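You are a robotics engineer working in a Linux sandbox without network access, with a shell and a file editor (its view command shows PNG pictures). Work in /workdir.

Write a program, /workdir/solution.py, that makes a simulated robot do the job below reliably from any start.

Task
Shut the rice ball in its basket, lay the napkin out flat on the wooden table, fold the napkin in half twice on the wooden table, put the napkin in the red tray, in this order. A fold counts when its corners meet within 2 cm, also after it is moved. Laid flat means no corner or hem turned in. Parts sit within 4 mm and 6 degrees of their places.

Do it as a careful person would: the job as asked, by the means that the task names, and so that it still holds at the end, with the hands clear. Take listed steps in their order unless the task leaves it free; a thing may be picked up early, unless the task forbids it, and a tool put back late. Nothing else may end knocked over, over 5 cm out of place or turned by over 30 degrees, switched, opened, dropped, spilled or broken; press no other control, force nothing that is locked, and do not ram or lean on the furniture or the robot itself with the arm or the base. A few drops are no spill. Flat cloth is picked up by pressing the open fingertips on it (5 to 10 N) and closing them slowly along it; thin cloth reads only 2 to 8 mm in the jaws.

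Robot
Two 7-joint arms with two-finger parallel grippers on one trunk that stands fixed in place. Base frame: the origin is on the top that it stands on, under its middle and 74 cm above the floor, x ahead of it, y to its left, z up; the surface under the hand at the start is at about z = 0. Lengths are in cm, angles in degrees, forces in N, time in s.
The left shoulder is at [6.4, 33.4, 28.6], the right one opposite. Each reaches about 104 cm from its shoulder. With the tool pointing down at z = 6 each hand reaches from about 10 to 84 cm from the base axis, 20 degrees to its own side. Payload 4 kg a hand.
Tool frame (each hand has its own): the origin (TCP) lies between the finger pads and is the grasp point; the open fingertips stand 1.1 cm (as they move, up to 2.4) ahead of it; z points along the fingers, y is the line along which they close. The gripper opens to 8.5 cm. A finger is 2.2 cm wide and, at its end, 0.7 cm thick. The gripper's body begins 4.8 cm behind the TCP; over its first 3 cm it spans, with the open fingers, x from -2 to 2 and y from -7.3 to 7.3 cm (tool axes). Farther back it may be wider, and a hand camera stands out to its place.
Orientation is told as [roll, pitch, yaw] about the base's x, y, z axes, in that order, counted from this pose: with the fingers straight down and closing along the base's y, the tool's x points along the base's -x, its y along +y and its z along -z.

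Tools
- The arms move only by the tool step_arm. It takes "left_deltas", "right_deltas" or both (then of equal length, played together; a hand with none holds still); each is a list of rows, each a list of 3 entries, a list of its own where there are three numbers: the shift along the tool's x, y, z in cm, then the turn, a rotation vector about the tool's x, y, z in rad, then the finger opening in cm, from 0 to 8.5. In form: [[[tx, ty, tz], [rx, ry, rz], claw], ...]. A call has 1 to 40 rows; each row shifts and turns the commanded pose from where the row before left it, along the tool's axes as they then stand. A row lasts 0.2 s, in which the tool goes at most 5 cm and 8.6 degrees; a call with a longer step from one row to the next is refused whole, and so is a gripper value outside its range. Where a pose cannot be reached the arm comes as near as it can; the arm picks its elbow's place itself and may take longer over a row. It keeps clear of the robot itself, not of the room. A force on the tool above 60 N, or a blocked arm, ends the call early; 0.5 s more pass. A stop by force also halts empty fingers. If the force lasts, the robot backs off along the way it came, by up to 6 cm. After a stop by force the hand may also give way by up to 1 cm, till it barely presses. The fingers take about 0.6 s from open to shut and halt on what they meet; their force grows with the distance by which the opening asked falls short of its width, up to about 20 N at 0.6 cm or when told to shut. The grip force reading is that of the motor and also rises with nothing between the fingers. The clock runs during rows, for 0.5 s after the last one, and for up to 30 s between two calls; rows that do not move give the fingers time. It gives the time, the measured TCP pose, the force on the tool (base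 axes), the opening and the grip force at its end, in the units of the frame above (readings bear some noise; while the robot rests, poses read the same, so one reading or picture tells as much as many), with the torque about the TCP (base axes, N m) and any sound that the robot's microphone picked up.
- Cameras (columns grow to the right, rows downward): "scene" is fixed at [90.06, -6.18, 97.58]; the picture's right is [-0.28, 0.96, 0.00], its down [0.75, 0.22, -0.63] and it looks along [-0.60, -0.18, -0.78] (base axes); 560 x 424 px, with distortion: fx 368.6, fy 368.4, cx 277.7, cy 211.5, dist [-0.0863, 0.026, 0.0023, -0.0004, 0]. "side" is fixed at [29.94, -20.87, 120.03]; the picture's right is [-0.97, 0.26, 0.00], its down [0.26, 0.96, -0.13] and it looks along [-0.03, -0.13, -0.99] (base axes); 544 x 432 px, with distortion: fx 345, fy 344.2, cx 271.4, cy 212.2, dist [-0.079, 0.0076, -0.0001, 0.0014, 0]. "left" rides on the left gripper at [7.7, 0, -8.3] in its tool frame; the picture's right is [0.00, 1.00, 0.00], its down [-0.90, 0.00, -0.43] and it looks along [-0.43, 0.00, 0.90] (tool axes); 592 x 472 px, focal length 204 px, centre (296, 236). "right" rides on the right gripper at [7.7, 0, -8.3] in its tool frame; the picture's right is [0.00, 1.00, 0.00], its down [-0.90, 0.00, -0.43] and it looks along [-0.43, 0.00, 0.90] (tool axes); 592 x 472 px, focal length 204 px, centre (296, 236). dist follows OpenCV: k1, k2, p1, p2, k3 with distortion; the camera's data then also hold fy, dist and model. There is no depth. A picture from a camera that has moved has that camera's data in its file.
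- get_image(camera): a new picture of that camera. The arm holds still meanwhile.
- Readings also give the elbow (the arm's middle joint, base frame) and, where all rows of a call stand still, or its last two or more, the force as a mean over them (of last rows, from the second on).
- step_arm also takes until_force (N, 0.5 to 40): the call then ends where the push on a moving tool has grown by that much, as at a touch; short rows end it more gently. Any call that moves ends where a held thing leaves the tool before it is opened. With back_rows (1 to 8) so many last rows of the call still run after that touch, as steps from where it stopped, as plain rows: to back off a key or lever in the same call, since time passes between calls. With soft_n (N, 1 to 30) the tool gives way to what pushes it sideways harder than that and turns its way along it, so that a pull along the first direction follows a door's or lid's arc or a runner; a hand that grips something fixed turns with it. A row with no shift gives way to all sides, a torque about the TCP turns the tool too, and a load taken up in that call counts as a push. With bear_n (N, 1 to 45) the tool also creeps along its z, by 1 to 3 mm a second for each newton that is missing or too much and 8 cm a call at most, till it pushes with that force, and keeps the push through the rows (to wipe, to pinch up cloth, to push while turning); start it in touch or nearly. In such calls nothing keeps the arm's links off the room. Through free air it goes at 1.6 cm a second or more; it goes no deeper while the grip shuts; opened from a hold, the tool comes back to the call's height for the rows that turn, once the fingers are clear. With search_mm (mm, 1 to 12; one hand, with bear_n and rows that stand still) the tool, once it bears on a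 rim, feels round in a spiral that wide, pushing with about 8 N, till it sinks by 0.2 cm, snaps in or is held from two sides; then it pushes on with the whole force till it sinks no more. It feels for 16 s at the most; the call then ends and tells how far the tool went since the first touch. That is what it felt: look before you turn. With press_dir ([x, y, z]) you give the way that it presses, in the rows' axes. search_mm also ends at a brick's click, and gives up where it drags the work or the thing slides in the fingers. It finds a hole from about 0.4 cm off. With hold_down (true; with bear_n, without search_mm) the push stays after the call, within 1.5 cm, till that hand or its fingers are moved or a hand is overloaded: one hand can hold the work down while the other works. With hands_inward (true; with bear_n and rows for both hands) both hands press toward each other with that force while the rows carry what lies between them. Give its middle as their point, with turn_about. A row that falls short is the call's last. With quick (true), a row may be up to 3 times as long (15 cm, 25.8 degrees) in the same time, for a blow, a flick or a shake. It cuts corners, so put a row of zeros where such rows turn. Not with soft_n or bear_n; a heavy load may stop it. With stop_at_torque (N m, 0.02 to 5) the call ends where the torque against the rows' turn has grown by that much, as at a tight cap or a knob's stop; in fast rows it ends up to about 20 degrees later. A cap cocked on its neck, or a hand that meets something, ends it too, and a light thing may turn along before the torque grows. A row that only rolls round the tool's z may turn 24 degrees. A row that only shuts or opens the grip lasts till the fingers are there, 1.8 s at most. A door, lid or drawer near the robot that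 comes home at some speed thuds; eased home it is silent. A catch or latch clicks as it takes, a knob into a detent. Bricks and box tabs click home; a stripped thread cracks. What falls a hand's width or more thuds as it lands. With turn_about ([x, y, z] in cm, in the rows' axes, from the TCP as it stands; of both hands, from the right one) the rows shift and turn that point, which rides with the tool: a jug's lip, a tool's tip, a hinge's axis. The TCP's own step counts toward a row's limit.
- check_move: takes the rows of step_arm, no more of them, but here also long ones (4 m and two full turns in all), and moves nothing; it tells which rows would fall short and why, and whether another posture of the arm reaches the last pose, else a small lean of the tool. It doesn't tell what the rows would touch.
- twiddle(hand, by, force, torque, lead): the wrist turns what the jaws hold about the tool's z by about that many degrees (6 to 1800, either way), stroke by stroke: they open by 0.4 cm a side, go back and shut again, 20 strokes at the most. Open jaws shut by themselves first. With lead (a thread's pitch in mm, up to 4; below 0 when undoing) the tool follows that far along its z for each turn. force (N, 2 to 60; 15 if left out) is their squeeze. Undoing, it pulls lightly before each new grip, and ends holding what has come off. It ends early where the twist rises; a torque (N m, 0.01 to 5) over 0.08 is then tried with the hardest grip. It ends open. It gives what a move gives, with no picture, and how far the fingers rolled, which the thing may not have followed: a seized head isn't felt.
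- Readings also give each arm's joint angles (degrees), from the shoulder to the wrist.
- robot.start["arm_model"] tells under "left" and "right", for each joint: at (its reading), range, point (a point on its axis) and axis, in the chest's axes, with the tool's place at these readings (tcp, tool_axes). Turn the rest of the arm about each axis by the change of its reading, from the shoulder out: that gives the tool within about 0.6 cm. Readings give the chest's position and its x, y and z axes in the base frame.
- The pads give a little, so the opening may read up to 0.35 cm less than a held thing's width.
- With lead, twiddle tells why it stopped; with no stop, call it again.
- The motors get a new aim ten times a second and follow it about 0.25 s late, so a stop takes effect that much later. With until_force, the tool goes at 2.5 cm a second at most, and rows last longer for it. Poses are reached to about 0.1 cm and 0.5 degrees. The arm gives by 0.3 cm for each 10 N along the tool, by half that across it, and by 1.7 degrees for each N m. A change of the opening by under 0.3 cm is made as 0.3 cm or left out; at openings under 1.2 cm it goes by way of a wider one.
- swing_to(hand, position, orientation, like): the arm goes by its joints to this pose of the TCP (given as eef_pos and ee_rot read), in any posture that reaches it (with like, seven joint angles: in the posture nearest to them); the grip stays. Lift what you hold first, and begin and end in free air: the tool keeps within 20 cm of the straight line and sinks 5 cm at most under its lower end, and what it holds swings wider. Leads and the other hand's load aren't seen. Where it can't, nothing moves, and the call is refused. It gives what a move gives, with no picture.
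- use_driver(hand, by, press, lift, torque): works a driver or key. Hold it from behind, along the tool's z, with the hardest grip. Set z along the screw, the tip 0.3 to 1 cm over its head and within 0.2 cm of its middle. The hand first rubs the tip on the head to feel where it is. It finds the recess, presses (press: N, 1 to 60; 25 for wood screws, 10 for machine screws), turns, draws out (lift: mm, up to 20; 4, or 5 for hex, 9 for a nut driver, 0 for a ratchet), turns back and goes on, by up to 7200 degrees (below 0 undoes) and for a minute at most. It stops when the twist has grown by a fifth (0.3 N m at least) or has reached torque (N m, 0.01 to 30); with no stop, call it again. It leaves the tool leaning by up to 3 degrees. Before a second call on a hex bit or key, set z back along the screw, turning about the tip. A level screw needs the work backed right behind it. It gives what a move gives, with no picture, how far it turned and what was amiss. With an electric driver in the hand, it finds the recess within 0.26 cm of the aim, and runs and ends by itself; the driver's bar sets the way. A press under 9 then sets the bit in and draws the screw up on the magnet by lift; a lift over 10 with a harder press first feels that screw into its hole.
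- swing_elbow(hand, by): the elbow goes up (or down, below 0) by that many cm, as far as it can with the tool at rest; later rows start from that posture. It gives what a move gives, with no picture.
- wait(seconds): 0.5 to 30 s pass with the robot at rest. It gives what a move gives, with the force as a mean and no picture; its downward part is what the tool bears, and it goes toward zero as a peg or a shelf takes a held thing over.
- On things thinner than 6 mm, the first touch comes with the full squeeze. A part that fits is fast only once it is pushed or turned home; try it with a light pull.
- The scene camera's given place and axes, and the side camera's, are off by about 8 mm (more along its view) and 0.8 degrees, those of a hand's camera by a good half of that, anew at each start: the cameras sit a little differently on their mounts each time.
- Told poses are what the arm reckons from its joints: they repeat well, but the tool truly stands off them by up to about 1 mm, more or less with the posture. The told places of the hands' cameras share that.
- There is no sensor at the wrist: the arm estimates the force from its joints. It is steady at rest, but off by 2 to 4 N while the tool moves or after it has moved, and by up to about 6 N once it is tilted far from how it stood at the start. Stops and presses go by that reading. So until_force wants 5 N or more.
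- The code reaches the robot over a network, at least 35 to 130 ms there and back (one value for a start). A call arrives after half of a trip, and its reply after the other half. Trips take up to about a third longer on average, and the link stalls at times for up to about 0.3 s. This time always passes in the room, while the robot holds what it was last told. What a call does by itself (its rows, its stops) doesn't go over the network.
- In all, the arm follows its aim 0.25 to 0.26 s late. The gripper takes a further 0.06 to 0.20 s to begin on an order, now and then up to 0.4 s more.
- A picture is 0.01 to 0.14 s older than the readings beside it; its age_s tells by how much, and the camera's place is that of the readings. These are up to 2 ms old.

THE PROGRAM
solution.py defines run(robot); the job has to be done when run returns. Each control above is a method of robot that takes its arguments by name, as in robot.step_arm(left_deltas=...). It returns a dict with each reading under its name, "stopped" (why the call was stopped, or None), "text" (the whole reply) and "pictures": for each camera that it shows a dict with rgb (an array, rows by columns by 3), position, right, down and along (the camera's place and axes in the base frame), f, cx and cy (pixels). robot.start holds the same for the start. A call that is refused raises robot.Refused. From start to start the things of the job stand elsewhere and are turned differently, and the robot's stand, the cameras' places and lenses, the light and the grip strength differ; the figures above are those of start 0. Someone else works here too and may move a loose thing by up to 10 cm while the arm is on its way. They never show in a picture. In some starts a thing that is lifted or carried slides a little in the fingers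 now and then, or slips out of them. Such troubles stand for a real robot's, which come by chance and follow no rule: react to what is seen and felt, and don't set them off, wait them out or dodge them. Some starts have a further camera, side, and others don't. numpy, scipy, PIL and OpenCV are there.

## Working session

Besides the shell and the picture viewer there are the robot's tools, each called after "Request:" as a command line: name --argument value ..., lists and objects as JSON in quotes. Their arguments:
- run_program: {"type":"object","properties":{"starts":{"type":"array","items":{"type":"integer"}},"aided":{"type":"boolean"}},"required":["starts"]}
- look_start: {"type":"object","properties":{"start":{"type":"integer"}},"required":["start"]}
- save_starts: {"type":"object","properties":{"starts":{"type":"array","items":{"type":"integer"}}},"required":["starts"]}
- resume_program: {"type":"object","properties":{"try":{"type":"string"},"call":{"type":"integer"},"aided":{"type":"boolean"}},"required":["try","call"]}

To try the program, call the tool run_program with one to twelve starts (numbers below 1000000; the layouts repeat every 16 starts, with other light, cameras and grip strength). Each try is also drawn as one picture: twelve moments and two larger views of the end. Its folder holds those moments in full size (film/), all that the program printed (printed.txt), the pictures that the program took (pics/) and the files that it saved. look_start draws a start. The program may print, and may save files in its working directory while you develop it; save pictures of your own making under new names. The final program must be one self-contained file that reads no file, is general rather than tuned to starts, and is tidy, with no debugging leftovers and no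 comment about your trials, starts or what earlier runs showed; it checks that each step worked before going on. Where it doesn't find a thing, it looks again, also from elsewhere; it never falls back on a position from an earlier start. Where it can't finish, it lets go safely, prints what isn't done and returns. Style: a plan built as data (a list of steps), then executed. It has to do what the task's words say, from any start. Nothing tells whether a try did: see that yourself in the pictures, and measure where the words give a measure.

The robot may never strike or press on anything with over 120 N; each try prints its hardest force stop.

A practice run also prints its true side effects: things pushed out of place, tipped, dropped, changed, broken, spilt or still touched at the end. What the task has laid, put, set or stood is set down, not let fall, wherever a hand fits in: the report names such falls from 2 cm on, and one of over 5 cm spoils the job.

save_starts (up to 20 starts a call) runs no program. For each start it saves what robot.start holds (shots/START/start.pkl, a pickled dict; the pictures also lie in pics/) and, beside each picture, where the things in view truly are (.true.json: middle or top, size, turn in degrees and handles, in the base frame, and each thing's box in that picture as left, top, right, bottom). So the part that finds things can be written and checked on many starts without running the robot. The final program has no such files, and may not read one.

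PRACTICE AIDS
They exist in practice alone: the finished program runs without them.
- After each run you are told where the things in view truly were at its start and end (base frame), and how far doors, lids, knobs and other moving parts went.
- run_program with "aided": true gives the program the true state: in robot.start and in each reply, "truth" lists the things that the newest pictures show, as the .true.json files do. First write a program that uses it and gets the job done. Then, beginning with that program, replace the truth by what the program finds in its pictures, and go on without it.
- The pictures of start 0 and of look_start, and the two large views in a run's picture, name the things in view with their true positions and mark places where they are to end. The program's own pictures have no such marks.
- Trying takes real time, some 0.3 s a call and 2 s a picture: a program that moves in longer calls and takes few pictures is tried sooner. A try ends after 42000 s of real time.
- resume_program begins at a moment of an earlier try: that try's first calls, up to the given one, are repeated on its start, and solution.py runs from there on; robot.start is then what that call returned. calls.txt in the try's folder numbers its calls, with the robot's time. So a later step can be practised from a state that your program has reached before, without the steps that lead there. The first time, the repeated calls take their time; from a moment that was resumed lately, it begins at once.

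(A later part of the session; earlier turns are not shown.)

View /workdir/v/a.png

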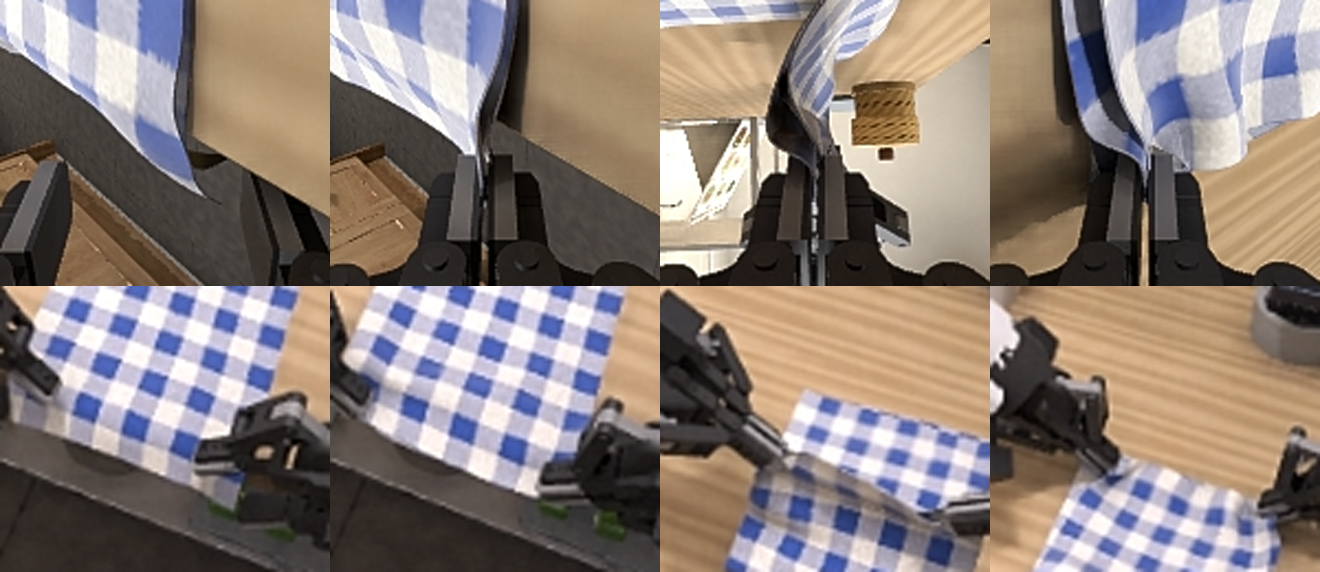

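```bash
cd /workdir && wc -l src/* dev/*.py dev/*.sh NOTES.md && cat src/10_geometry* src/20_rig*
```

```text
    88 src/10_geometry.py
   253 src/20_rig.py
   155 src/30_views.py
   112 src/32_things_view.py
    92 src/35_cloth_view.py
    88 src/36_weave_view.py
   146 src/50_cloth_hands.py
   148 src/60_job.py
   183 src/65_basket.py
   222 src/70_flatten.py
   166 src/80_folds.py
    56 src/90_plan.py
     2 dev/arm.py
    14 dev/crop.py
    15 dev/draw.py
    22 dev/e1.py
    52 dev/e10.py
    68 dev/e11.py
    15 dev/e12.py
    14 dev/e13.py
    28 dev/e14.py
    22 dev/e15.py
    28 dev/e16.py
     6 dev/e17.py
    22 dev/e18.py
    15 dev/e19.py
    16 dev/e2.py
     6 dev/e20.py
    21 dev/e21.py
    10 dev/e22.py
    63 dev/e23.py
    54 dev/e24.py
     7 dev/e25.py
    18 dev/e26.py
    10 dev/e27.py
    56 dev/e28.py
    19 dev/e29.py
    27 dev/e3.py
    20 dev/e30.py
    44 dev/e31.py
    20 dev/e32.py
    12 dev/e33.py
    43 dev/e4.py
    18 dev/e5.py
    33 dev/e6.py
    33 dev/e7.py
    35 dev/e8.py
    36 dev/e9.py
    45 dev/face.py
    19 dev/full.py
    58 dev/hooks.py
   121 dev/k0.py
   191 dev/k1.py
    30 dev/lib2.py
    11 dev/mk.py
     1 dev/mnt.py
    72 dev/mock.py
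    11 dev/mounts.py
    27 dev/off.py
   117 dev/old_80_folds.py
    10 dev/own.py
    15 dev/pm.py
    13 dev/seq.py
    12 dev/side.py
     8 dev/t1.py
    21 dev/t10.py
    21 dev/t11.py
     7 dev/t12.py
    15 dev/t13.py
    15 dev/t2.py
    11 dev/t3.py
    17 dev/t4.py
    18 dev/t5.py
    12 dev/t6.py
    22 dev/t7.py
    20 dev/t8.py
    16 dev/t9.py
     1 dev/var.py
    92 dev/vis0.py
   137 dev/x0.py
     3 dev/build.sh
     3 dev/bv.sh
     3 dev/bx.sh
     4 dev/fl.sh
     3 dev/last.sh
     2 dev/lg.sh
     3 dev/shots.sh
     2 dev/st.sh
     3 dev/sum.sh
    62 NOTES.md
  3907 total
from collections import namedtuple

import cv2
import numpy as np
from scipy.ndimage import gaussian_filter1d, maximum_filter1d
from scipy.optimize import least_squares
from scipy.spatial.transform import Rotation

# ---------------------------------------------------------------- geometry

HANDS = ("left", "right")
TOOL_DOWN = np.diag([-1.0, 1.0, -1.0])
CAMERA_ON_TOOL = np.array([7.7, 0.0, -8.3])
WRIST_TO_TCP = 31.0
SHUT_TIP = 2.45          # how far the shut fingertips stand ahead of the TCP
FINGER_WIDTH = 2.2
FINGER_THICKNESS = 0.7
FINGERTIP_EDGES = np.array([[-1.1, 0.0, 1.1], [0.96, 0.0, 1.1]])     # of the open jaws, far from the camera and near it


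class Failed(Exception):
    """A step cannot be finished."""


def unit(v):
    v = np.asarray(v, float)
    return v / (np.linalg.norm(v) + 1e-12)


def dist(a, b):
    return float(np.linalg.norm(np.asarray(a, float) - np.asarray(b, float)))


def heading(v):
    return float(np.degrees(np.arctan2(v[1], v[0])))


def toward(degrees):
    return np.array([np.cos(np.radians(degrees)), np.sin(np.radians(degrees))])


def left_of(v):
    return np.array([-v[1], v[0]])


def cross(a, b):
    return a[..., 0] * b[..., 1] - a[..., 1] * b[..., 0]


def wrap(angle, period=360.0):
    return (angle + period / 2) % period - period / 2


class Pose(namedtuple("Pose", "p yaw lean")):
    """TCP place, heading, and the fingers' lean as a level vector in degrees."""

    @property
    def tilt(self):
        return Rotation.from_rotvec([self.lean[1], -self.lean[0], 0.0], degrees=True)

    @property
    def axes(self):
        return (self.tilt * Rotation.from_euler("z", self.yaw, degrees=True)).as_matrix() @ TOOL_DOWN

    @property
    def camera(self):
        return self.p + self.axes @ CAMERA_ON_TOOL

    @property
    def tips(self):
        return self.p + self.axes[:, 2] * SHUT_TIP

    def shifted(self, xy=(0.0, 0.0), z=0.0):
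        return self._replace(p=self.p + np.r_[xy, z])

    def at_height(self, z):
        return self._replace(p=np.r_[self.p[:2], z])


def pose(xy, z, yaw, lean=(0.0, 0.0)):
    return Pose(np.r_[np.asarray(xy, float)[:2], z], float(yaw), np.asarray(lean, float))


def tip_pose(xy, height, yaw, lean=(0.0, 0.0)):
    """The pose that has the shut fingertips over xy, that high above the table."""
    at = pose(xy, height, yaw, lean)
    edge = FINGER_WIDTH / 2 * abs(at.axes[2, 0]) + FINGER_THICKNESS * abs(at.axes[2, 1])
    return at._replace(p=at.p - at.axes[:, 2] * SHUT_TIP + [0.0, 0.0, edge])


# ---------------------------------------------------------------- the arms

class Arm:
    """Kinematics of one arm, from the model that the robot reports."""

    def __init__(self, start, hand):
        model = start["arm_model"][hand]
        origin, frame = np.array(start["chest position"]), np.array(start["chest axes"])
        self.zero = np.array(model["at"], float)
        self.points = origin + np.array(model["point"]) @ frame
        self.axes = np.array([unit(a) for a in np.array(model["axis"]) @ frame])
        self.tcp = origin + np.array(model["tcp"]) @ frame
        self.tool = (np.array(model["tool_axes"]) @ frame).T
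        self.base = self.points[0, :2]
        self.shoulder = np.r_[self.base, self.points[1, 2]]

    def forward(self, joints):
        turn, shift = np.eye(3), np.zeros(3)
        steps = Rotation.from_rotvec(self.axes * (joints - self.zero)[:, None], degrees=True)
        for step, point in zip(steps.as_matrix(), self.points):
            shift = shift + turn @ (point - step @ point)
            turn = turn @ step
        return turn @ self.tcp + shift, turn @ self.tool

    def bearing(self, p):
        return heading(np.asarray(p)[:2] - self.base)

    def elbow(self, at):
        """The wrist's and the elbow's place for a pose, with the elbow straight above the line to the wrist."""
        wrist = at.p - at.axes[:, 2] * WRIST_TO_TCP
        out = wrist - self.shoulder
        far, upper, fore = np.linalg.norm(out), dist(*self.points[[1, 3]]), dist(*self.points[[3, 5]])
        rise = np.arcsin(out[2] / far) + np.arccos(np.clip((upper ** 2 + far ** 2 - fore ** 2) / (2 * upper * far), -1, 1))
        return wrist, self.shoulder + upper * np.r_[unit(out[:2]) * np.cos(rise), np.sin(rise)]

    def stop(self, at):
        """The heading at which the last joint would stand at its stop."""
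        wrist, elbow = self.elbow(at)
        out = unit(wrist[:2] - self.base)
        forearm = np.r_[out * max((wrist - elbow)[:2] @ out, 10.0), wrist[2] - elbow[2]]
        return heading(out) + wrap(heading(at.tilt.inv().apply(forearm)) - heading(out))

    def unwind(self, at):
        """The same pose, its heading counted within the range of the last joint."""
        stop = self.stop(at)
        return at._replace(yaw=stop + (at.yaw - stop) % 360.0)

    def wrist_room(self, at):
        """Degrees left before the last joint's stop; the heading is taken as it is counted."""
        return 175.0 - abs(at.yaw - self.stop(at) - 180.0)

    def cramped(self, at):
        """Whether the wrist is too near the shoulder, or the elbow swings out toward the walls behind and on the left."""
        wrist, elbow = self.elbow(at)
        reach = (elbow - self.shoulder)[:2] @ unit(wrist[:2] - self.base)
        return dist(wrist, self.shoulder) < 25.5 or reach < -9.0 or elbow[1] > abs(self.base[1]) + 1.5

    def upright_posture(self, at):
        """Joint angles for a pose with the elbow straight above the line to the hand."""
        at = self.unwind(at)
        sense = self.axes[0, 2]
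        guess = [sense * self.bearing(at.p), 25.0, 95.0, 0.0, 60.0, sense * (at.yaw - self.stop(at) - 180.0)]
        goal = at.axes

        def miss(free):
            p, axes = self.forward(np.insert(free, 2, 0.0))
            return np.r_[p - at.p, 20.0 * Rotation.from_matrix(axes @ goal.T).as_rotvec()]

        return np.insert(least_squares(miss, guess, max_nfev=30).x, 2, 0.0)


class Rig:
    """Moves the hands through poses in the base frame and keeps the last readings."""

    def __init__(self, robot):
        self.robot = robot
        self.state = robot.start
        self.arms = {h: Arm(robot.start, h) for h in HANDS}
        self.asked = {h: min(8.5, self.gap(h)) if self.gap(h) > 1.0 else 0.0 for h in HANDS}
        self.mounts = {h: np.zeros(3) for h in HANDS}

    def gap(self, hand):
        return self.state[hand + "_finger_gap"]

    def force(self, hand):
        return np.array(self.state.get(hand + "_mean force", self.state[hand + "_force"]))

    def pose(self, hand):
        turn = Rotation.from_euler("xyz", self.state[hand + "_ee_rot"], degrees=True)
        down = turn.apply([0.0, 0.0, -1.0])
        lean = unit(down[:2]) * np.degrees(np.arccos(np.clip(-down[2], -1.0, 1.0)))
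        level = Rotation.from_rotvec([lean[1], -lean[0], 0.0], degrees=True).inv() * turn
        at = Pose(np.array(self.state[hand + "_eef_pos"], float), heading(level.apply([1, 0, 0])), lean)
        arm = self.arms[hand]
        counted = arm.stop(at) + 180.0 + arm.axes[0, 2] * self.state[hand + "_joint angles"][6]
        return at._replace(yaw=counted + wrap(at.yaw - counted))

    def picture(self, camera):
        picture = self.robot.get_image(camera=camera)["pictures"][camera]
        if camera not in HANDS: return picture  #DEV
        return dict(remounted(picture, self.mounts[camera]), gap=self.gap(camera))

    def wait(self, seconds):
        self.state = self.robot.wait(seconds=seconds)

    def play(self, rows, **options):
        """Runs rows for one or both hands; tells whether they ran without a stop."""
        count = len(next(iter(rows.values())))
        for i in range(0, count, 40):
            part = {h + "_deltas": r[i:i + 40] for h, r in rows.items()}
            self.state = self.robot.step_arm(**part, **options)
            if self.state["stopped"]:
                return False
        return True

    def fingers(self, hands, gaps, drifts=None, **options):
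        """Steps the fingers through the given openings; a hand with a drift moves that far in step with them."""
        rows = {}
        for hand in hands:
            shares = np.diff([self.asked[hand], *gaps]) / (gaps[-1] - self.asked[hand] or 1.0)
            shift = np.r_[(drifts or {}).get(hand, np.zeros(2)), 0.0][:3] @ self.pose(hand).axes
            rows[hand] = [[(share * shift).tolist(), [0.0] * 3, float(gap)] for share, gap in zip(shares, gaps)]
            self.asked[hand] = float(gaps[-1])
        return self.play(rows, **options)

    def rows(self, ways, speed):
        """Rows along waypoints, in step for all hands given and eased at both ends."""
        knots = {h: np.array([np.r_[w.p, w.yaw, w.lean] for w in [self.pose(h), *map(self.arms[h].unwind, way)]])
                 for h, way in ways.items()}
        legs = 1e-3
        for k in knots.values():
            d = np.diff(k, axis=0)
            shift = np.linalg.norm(d[:, :3], axis=1) / speed
            turn = np.linalg.norm(d[:, 3:], axis=1) / 8.0
            legs = np.maximum(legs, np.maximum(shift, turn))
        marks = np.r_[0.0, np.cumsum(legs)]
        count = 1
        while True:
            pace = np.minimum(np.minimum(np.arange(count), np.arange(count)[::-1]) + 1, 3) / 3.0
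            if pace.sum() >= marks[-1]:
                break
            count += 1
        along = np.r_[0.0, np.cumsum(pace)] / pace.sum() * marks[-1]
        rows = {}
        for hand, k in knots.items():
            line = np.array([np.interp(along, marks, column) for column in k.T]).T
            poses = [Pose(v[:3], v[3], v[4:]) for v in line]
            rows[hand] = [[(a.axes.T @ (b.p - a.p)).tolist(),
                           Rotation.from_matrix(a.axes.T @ b.axes).as_rotvec().tolist(),
                           self.asked[hand]] for a, b in zip(poses, poses[1:])]
        return rows

    def arrived(self, hand, goal):
        now = self.pose(hand)
        return dist(now.p, goal.p) < 1.0 and np.trace(now.axes.T @ goal.axes) > 2.99

    def sweep(self, ways, speed=4.0, gap=None, **options):
        """Moves through waypoints (speed in cm a row); tells whether the hands arrived."""
        if gap is not None:
            self.asked.update({h: float(gap) for h in ways})
        self.play(self.rows(ways, speed), **options)
        return all(self.arrived(h, way[-1]) for h, way in ways.items())

    def go(self, hand, *way, **options):
        return self.sweep({hand: way}, **options)

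    def elbow_sag(self, hand):
        """How far the elbow stands off the upright plane through shoulder and wrist."""
        arm, now = self.arms[hand], self.pose(hand)
        out = unit((now.p - now.axes[:, 2] * WRIST_TO_TCP)[:2] - arm.base)
        return abs(cross(out, np.array(self.state[hand + "_elbow"][:2]) - arm.base))

    def raise_elbow(self, hand):
        if self.elbow_sag(hand) > 7.0:
            self.state = self.robot.swing_elbow(hand=hand, by=20.0)

    def plain_way(self, hand, goal):
        """Whether the hand can go straight to the pose with no risk of the elbow drifting aside."""
        arm, now = self.arms[hand], self.pose(hand)
        swing = wrap(arm.bearing(goal.p) - arm.bearing(now.p))
        return abs(swing) < 60.0 and abs(goal.yaw - now.yaw - swing) < 100.0 and self.elbow_sag(hand) < 8.0

    def travel(self, hand, goal, gap=None, over=14.0):
        """Takes an empty hand to a pose through free air, with its elbow upright."""
        arm, now = self.arms[hand], self.pose(hand)
        goal = arm.unwind(goal)
        top = goal.at_height(max(goal.p[2], over))
        way = [now.at_height(over)] if now.p[2] < over - 1.0 else []
        if not self.plain_way(hand, goal):
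            if way:
                self.go(hand, *way)
            way = []
            turn = Rotation.from_matrix(top.axes @ TOOL_DOWN).as_euler("xyz", degrees=True)
            try:
                self.state = self.robot.swing_to(hand=hand, position=top.p.tolist(), orientation=turn.tolist(),
                                                 like=arm.upright_posture(top).tolist())
            except self.robot.Refused:
                self.raise_elbow(hand)
        return self.go(hand, *way, top, goal, speed=4.8, gap=gap)

    def travel_all(self, goals, gap=None, over=10.0):
        """Takes empty hands to their poses: together where the way is plain, else one after the other."""
        goals = {h: self.arms[h].unwind(g) for h, g in goals.items()}
        if len(goals) > 1 and all(self.plain_way(h, g) for h, g in goals.items()):
            ways = {h: [at.at_height(max(over, at.p[2])) for at in (self.pose(h), g)] + [g] for h, g in goals.items()}
            if self.sweep(ways, 4.8, gap=gap):
                return True
        order = sorted(goals, key=lambda h: -min(dist(self.pose(other).p[:2], goals[h].p[:2]) for other in HANDS if other != h))
        late = [h for h in order if not self.travel(h, goals[h], gap=gap, over=over)]
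        return all([self.travel(h, goals[h], gap=gap, over=over) for h in late])

    def rise(self, hands, by=9.0):
        self.sweep({h: [self.pose(h).shifted(z=by)] for h in hands})

    def pick_yaw(self, hand, xy, yaw, turn=0.0, later=()):
        """The heading or its opposite, whichever leaves the wrist room, also after a turn at the later places."""
        arm, now = self.arms[hand], self.pose(hand).yaw

        def worth(choice):
            first = arm.unwind(pose(xy, 5.0, choice))
            rooms = [arm.wrist_room(at) for at in [first] + [pose(place, 5.0, first.yaw + turn) for place in later]]
            return min(*rooms, 45.0) - 0.05 * abs(first.yaw - now), first.yaw

        return max(worth(yaw), worth(yaw + 180.0))[1]

    def reachable(self, hand, xy, height, yaw, level=True):
        """A fingertip pose that leans, if need be, to keep the wrist off the arm's own column.

        With level, it leans only so that both open fingertips stay equally high; else the fingers point backward.
        """
        arm = self.arms[hand]
        way = toward(yaw) * np.sign((arm.base - np.asarray(xy)[:2]) @ toward(yaw)) if level else toward(180.0)
        for lean in range(0, 31, 2):
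            at = tip_pose(xy, height, yaw, way * lean)
            if not arm.cramped(at):
                break
        return at

    def free_yaw(self, hand, xy, multiple=1):
        """The heading nearest to the present one that leaves the wrist room over xy."""
        arm, now = self.arms[hand], self.pose(hand).yaw
        free = [yaw for yaw in range(-180, 541, multiple) if arm.wrist_room(pose(xy, 5.0, yaw)) > 35.0]
        return min(free, key=lambda yaw: abs(yaw - now))

    def look_pose(self, hand, xy, height, yaw=None, lean=3.0):
        """The pose that has the hand's camera at that height over xy, or as little beyond it as the arm needs."""
        arm, yaw = self.arms[hand], self.free_yaw(hand, xy) if yaw is None else yaw
        at = pose(xy, height, yaw, -lean * toward(yaw))
        at = at._replace(p=at.p - at.axes @ CAMERA_ON_TOOL)
        further = [at.shifted(step * unit(xy - arm.base + (5.0, 0.0))) for step in range(25)]
        return next((at for at in further if not arm.cramped(at)), further[0])
```

```bash
cd /workdir && cat src/50_cloth_hands* src/60_job*
```

```text
# ---------------------------------------------------------------- handling cloth

EMPTY, CRAMMED = 0.08, 1.6      # the jaws read less with no cloth in them, and more only with something else

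# The opening at the start of a pinch, how hard the fingertips bear on the cloth, and the steps in which they close.
Pinch = namedtuple("Pinch", "opening press step")
DEEP = Pinch(5.0, 9.0, 0.6)
FINE = Pinch(3.2, 13.0, 0.33)
EDGE = Pinch(4.0, 8.0, 0.4)
CORNER = Pinch(6.0, 6.0, 0.5)
STACK = Pinch(8.2, 6.0, 0.5)


def holding(rig, hands):
    return all(EMPTY < rig.gap(h) < CRAMMED for h in hands)


def hover(rig, grips, opening, height=2.5):
    return rig.travel_all({h: g.shifted(z=height) for h, g in grips.items()}, gap=opening)


def touch_down(rig, grips, opening):
    """Brings the fingertips just above the cloth; gives what each hand's force reads there."""
    shorter = 1.3 * (opening / 8.5) ** 3
    rig.sweep({h: [g.shifted(z=0.4 - shorter)] for h, g in grips.items()}, 2.5, gap=opening)
    return {h: float(np.clip(rig.force(h)[2], -2.0, 5.0)) for h in grips}


def pinch(rig, grips, kind, drifts=None):
    """From above: presses the open fingertips down and closes them, while each hand moves by its drift.

    The jaws shut fully only when they are off the table, so it ends with a slight lift.
    """
    bias = touch_down(rig, grips, kind.opening)
    force = kind.press + float(np.mean(list(bias.values())))
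    gaps = [*np.arange(kind.opening - kind.step, 1.19, -kind.step), 0.0]
    rig.fingers(grips, [kind.opening] * 5, bear_n=force)
    rig.fingers(grips, gaps, drifts, bear_n=force)
    rig.fingers(grips, [0.0], bear_n=force)
    rig.sweep({h: [rig.pose(h).shifted(z=0.5)] for h in grips}, 0.6)
    log('   PINCH', [rig.gap(h) for h in grips], 'bias', list(bias.values())); nap('pinched')  #DEV
    return holding(rig, grips)


def stroke(rig, spots, shift):
    """Presses the fingertips lightly on the cloth and draws it along the table, the hands parting a little."""
    apart = 0.4 * unit(spots["left"] - spots["right"])
    shifts, grips = {"left": shift + apart, "right": shift - apart}, {}
    for hand, spot in spots.items():
        yaw = rig.pick_yaw(hand, spot, 0.0)
        lean = max((rig.reachable(hand, at, 0.0, yaw).lean for at in (spot, spot + shift)), key=np.linalg.norm)
        grips[hand] = tip_pose(spot, 0.0, yaw, lean)
    hover(rig, grips, 2.0)
    force = 4.0 + float(np.mean(list(touch_down(rig, grips, 2.0).values())))
    rig.fingers(HANDS, [2.0] * 6, bear_n=force)
    rig.play(rig.rows({h: [rig.pose(h).shifted(shifts[h])] for h in HANDS}, 1.0), bear_n=force)
    rig.rise(HANDS, 6.0)
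    nap('stroked')  #DEV


def let_go(rig, hands):
    rig.fingers(hands, [2.0, 3.5, 5.0])
    rig.rise(hands)


def drop_cloth(rig):
    """Lowers whatever cloth is in the jaws to the table, lets go of it and leaves both hands in free air."""
    hands = [h for h in HANDS if rig.asked[h] < 1.0]
    high = {h: [rig.reachable(h, rig.pose(h).tips, 1.5, rig.pose(h).yaw, level=False)] for h in hands
            if holding(rig, [h]) and rig.pose(h).tips[2] > 2.5}
    if high:
        rig.sweep(high, 2.5, until_force=8.0)
    if hands:
        let_go(rig, hands)


def carry(rig, stations, speed):
    """Moves both hands as they stand; a station gives the place midway between their fingertips, and the height."""
    held = {h: rig.pose(h) for h in HANDS}
    middle = between_hands(rig)
    return rig.sweep({h: [tip_pose(at.tips[:2] + place - middle, height, at.yaw, at.lean) for place, height in stations]
                      for h, at in held.items()}, speed)


def between_hands(rig):
    return np.mean([rig.pose(h).tips[:2] for h in HANDS], axis=0)


class Pair:
    """Both hands, with the cloth hanging from the line between them.

    The line's heading runs from the left hand to the right one. A hand keeps its angle
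    to that line, unless it is given the angle that it is to take.
    """

    def __init__(self, rig, **angles):
        self.rig = rig
        self.measure()
        self.yaws = {h: rig.pose(h).yaw - self.line for h in HANDS}
        for hand, angle in angles.items():
            self.yaws[hand] += wrap(angle - self.yaws[hand], 180.0)

    def measure(self):
        a, b = (self.rig.pose(h).tips for h in HANDS)
        self.middle, self.height = (a + b)[:2] / 2, (a + b)[2] / 2
        self.line, self.width = wrap(heading(b - a) + 90.0) - 90.0, dist(a, b)

    def poses(self, middle, height, line=None, width=None):
        line, width = self.line if line is None else line, width or self.width
        return {h: self.rig.reachable(h, middle - side * toward(line) * width / 2, height, line + self.yaws[h], level=False)
                for h, side in zip(HANDS, (1, -1))}

    def sweep(self, stations, speed, **options):
        arrived = self.rig.sweep({h: [poses[h] for poses in stations] for h in HANDS}, speed, **options)
        self.measure()
        return arrived

    def hang(self, middle, height, line, width):
        """Lifts the cloth and carries it to where it is to be laid from."""
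        stations = [{h: self.rig.pose(h).shifted(z=0.12 * height) for h in HANDS}]
        for moved, risen, widened in ((0.3, 0.6, 0.5), (0.7, 0.95, 1.0), (1.0, 1.0, 1.0)):
            stations.append(self.poses(self.middle + (middle - self.middle) * moved, height * risen,
                                       self.line + (line - self.line) * moved,
                                       self.width + (width - self.width) * widened))
        arrived = self.sweep(stations, 3.5)
        for hand in HANDS:
            self.rig.raise_elbow(hand)
        nap('hung')  #DEV
        return arrived

    def tighten(self, most):
        """Draws the hands apart till the cloth is taut between them."""
        self.sweep([self.poses(self.middle, self.height, width=most)], 0.4, until_force=6.0)
        log('   TIGHT to', self.width, 'most', most, str(self.rig.state['stopped'])[:30], [self.rig.gap(h) for h in HANDS])  #DEV
        if self.rig.state["stopped"]:
            self.width -= 1.0

    def lay(self, way, run, end=0.3, speed=3.0):
        """Brushes the hanging hem over the table and lays the rest down after it, to the line's left (1) or right."""
        ahead, top = left_of(toward(self.line)) * way, self.height
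        path = ((5.0, top - 2.8), ((run + 3.5) / 2, (top + end) / 2 - 0.3), (run - 1.5, end + 2.2), (run, end))
        arrived = self.sweep([self.poses(self.middle + ahead * gone, height) for gone, height in path], speed)
        nap('laid')  #DEV
        return arrived


# ---------------------------------------------------------------- looking about

class Job:
    """The robot, and what it has found out about the things on the table."""

    def __init__(self, robot):
        self.rig = Rig(robot)
        self.table = self.tray = self.tray_home = self.cloth = None
        self.places = {}
        self.layings = 0

    def picture_over(self, hand, xy, height, yaw=None, lean=5.0):
        self.rig.travel(hand, self.rig.look_pose(hand, xy, height, yaw, lean))
        return self.rig.picture(hand)

    def rest_pose(self, hand):
        """A place at the hand's own side, out of the other's way and view."""
        xy = (37.0, 27.0 if hand == "left" else -36.0)
        return pose(xy, 24.0, self.rig.free_yaw(hand, xy))

    def rest(self, hand):
        if dist(self.rig.pose(hand).p, self.rest_pose(hand).p) > 2.0:
            self.rig.travel(hand, self.rest_pose(hand))

    def lookouts(self):
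        """Spots from above which, taken together, the right hand's camera sees the table; the nearest first."""
        front, right = self.table.front, self.table.right
        spots = [(front - 13.0, right + 26.0), (front - 38.0, right + 18.0), (front - 20.0, right + 55.0),
                 (front - 20.0, right + 88.0)]
        return sorted(np.array(spots), key=lambda spot: dist(spot, self.rig.pose("right").p[:2]))

    def cloth_in(self, picture, centre, half, z=0.1, beside_tray=True, least=60.0):
        view = TopView(picture, centre, half, z)
        allowed = self.table.holds(view.grid, 1.0)
        for arm in self.rig.arms.values():
            allowed &= np.linalg.norm(view.grid - arm.base, axis=-1) > 7.0
        if beside_tray:
            allowed &= ~self.tray.covers(view.grid, 0.7)
        cloth = Cloth.find(view, allowed, least)
        show(cloth)  #DEV
        return cloth

    def view_cloth(self, centre, height, half, z=0.1, **options):
        """Looks down on the napkin with the right hand's camera, the left hand being out of the way."""
        rig = self.rig
        above = rig.look_pose("right", centre, height, rig.free_yaw("right", centre, 90))
        rig.travel_all({"left": self.rest_pose("left"), "right": above})
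        self.cloth = self.cloth_in(rig.picture("right"), centre, half, z, **options)
        if self.cloth:
            self.places["napkin"] = self.cloth.middle
        return self.cloth

    def cloth_below(self, hand, z=0.1):
        """The part of the napkin around the place that the hand hovers over."""
        return self.cloth_in(self.rig.picture(hand), self.rig.pose(hand).tips, 11.0, z, least=12.0)

    def has_room(self, spot):
        """Whether the open jaws can be pressed on the table there."""
        return bool(self.table.holds(spot, 0.5) and spot[1] > self.table.right + 9.0 and not self.tray.covers(spot, 4.0)
                    and all(dist(spot, arm.base) > 15.0 for arm in self.rig.arms.values())
                    and dist(spot, self.places.get("basket", (np.inf, 0.0))) > 12.0)

    @property
    def tray_place(self):
        """Where the tray stands while the napkin is worked on: in front of the left arm."""
        return np.array([self.table.front - 16.5, min(27.5, self.table.left - TRAY / 2 - 2.0)])

    @property
    def work_place(self):
        """The middle of the clear part of the table, where the napkin is laid out."""
        return np.array([self.table.front - 20.0, self.tray_place[1] - 34.5])


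def calibrate(rig, hand):
    """Finds how the hand's camera sits on its mount, from two pictures that agree."""
    found, spot = [], rig.arms[hand].base + (26.0, -8.0)
    for shift, z in ((0.0, 13.0), (3.0, 15.0), (0.0, 18.0), (6.0, 17.0), (3.0, 22.0)):
        rig.travel(hand, pose(spot + (shift, 0.0), z, 90.0), gap=8.5)
        error = mount_error(rig.picture(hand), rig.pose(hand), rig.gap(hand))
        log('   CAL', hand, None if error is None else np.round(error * 10))  #DEV
        if error is not None:
            agreeing = [e for e in found if dist(e, error) < 0.15]
            if agreeing:
                rig.mounts[hand] += (agreeing[0] + error) / 2
                return
            found.append(error)
    if found:
        rig.mounts[hand] += np.median(found, axis=0)


def look_about(job):
    """Calibrates both hand cameras and finds the table's edges and the tray."""
    for hand in HANDS:
        calibrate(job.rig, hand)
    for spot, height in (((40.0, 18.0), 46.0), ((44.0, 20.0), 38.0), ((40.0, 8.0), 50.0), ((46.0, 14.0), 42.0)):
        picture = job.picture_over("left", spot, height, 180.0)
        job.table = job.table or find_table(picture)
        job.tray = job.table and find_tray(picture, job.table, spot, 40.0)
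        log('   TABLE', job.table and np.array(job.table) - TRUTH.get('wooden table', {}).get('top', [0, 0])[:2] - [39, 69.5])  #DEV
        if job.tray:
            return True
    return False


# ---------------------------------------------------------------- the tray

def look_at_tray(job):
    last = job.tray.middle
    for shift, height in (((2.0, -6.0), 38.0), ((4.0, -10.0), 46.0), ((4.0, -20.0), 46.0), ((10.0, -2.0), 46.0)):
        spot = np.maximum(np.minimum(last + shift, (50.0, job.table.left - 20.0)), (36.0, -12.0))
        tray = find_tray(job.picture_over("left", spot, height, 180.0), job.table, last, 32.0)
        log('   TRAY', tray and tray.middle, tray and tray.turn, TRUTH.get('red tray', {}).get('centre'), TRUTH.get('red tray', {}).get('yaw'))  #DEV
        if tray:
            job.tray = tray
            return tray
    raise Failed("the tray is not to be seen")


def slide_tray(job, goal, within):
    """Takes the tray by its rim and slides it along the table, till it is seen to stand at the goal."""
    rig = job.rig
    if rig.pose("right").p[1] > -34.0:
        job.rest("right")
    for attempt in range(5):
        tray = look_at_tray(job)
        turn = wrap(goal.turn - tray.turn, 90.0)
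        if dist(tray.middle, goal.middle) < within and abs(turn) < 4.0:
            return True
        if attempt < 4 and rig.travel("left", tray.rim_pose(6.5), gap=3.2, over=10.0):
            if rig.go("left", tray.rim_pose(3.4), speed=2.5, until_force=12.0):
                rig.fingers(["left"], [0.0, 0.0])
                if rig.gap("left") > 0.15:
                    job.tray_home = job.tray_home or tray
                    rig.go("left", Tray(goal.middle, tray.turn + turn).rim_pose(3.4), speed=3.0)
                    job.tray = goal
                rig.fingers(["left"], [2.5])
            rig.rise(["left"])
    return False


def make_room(job):
    return slide_tray(job, Tray(job.tray_place, 0.0), 1.5)


def return_tray(job):
    return job.tray_home is None or slide_tray(job, job.tray_home, 1.5)
```

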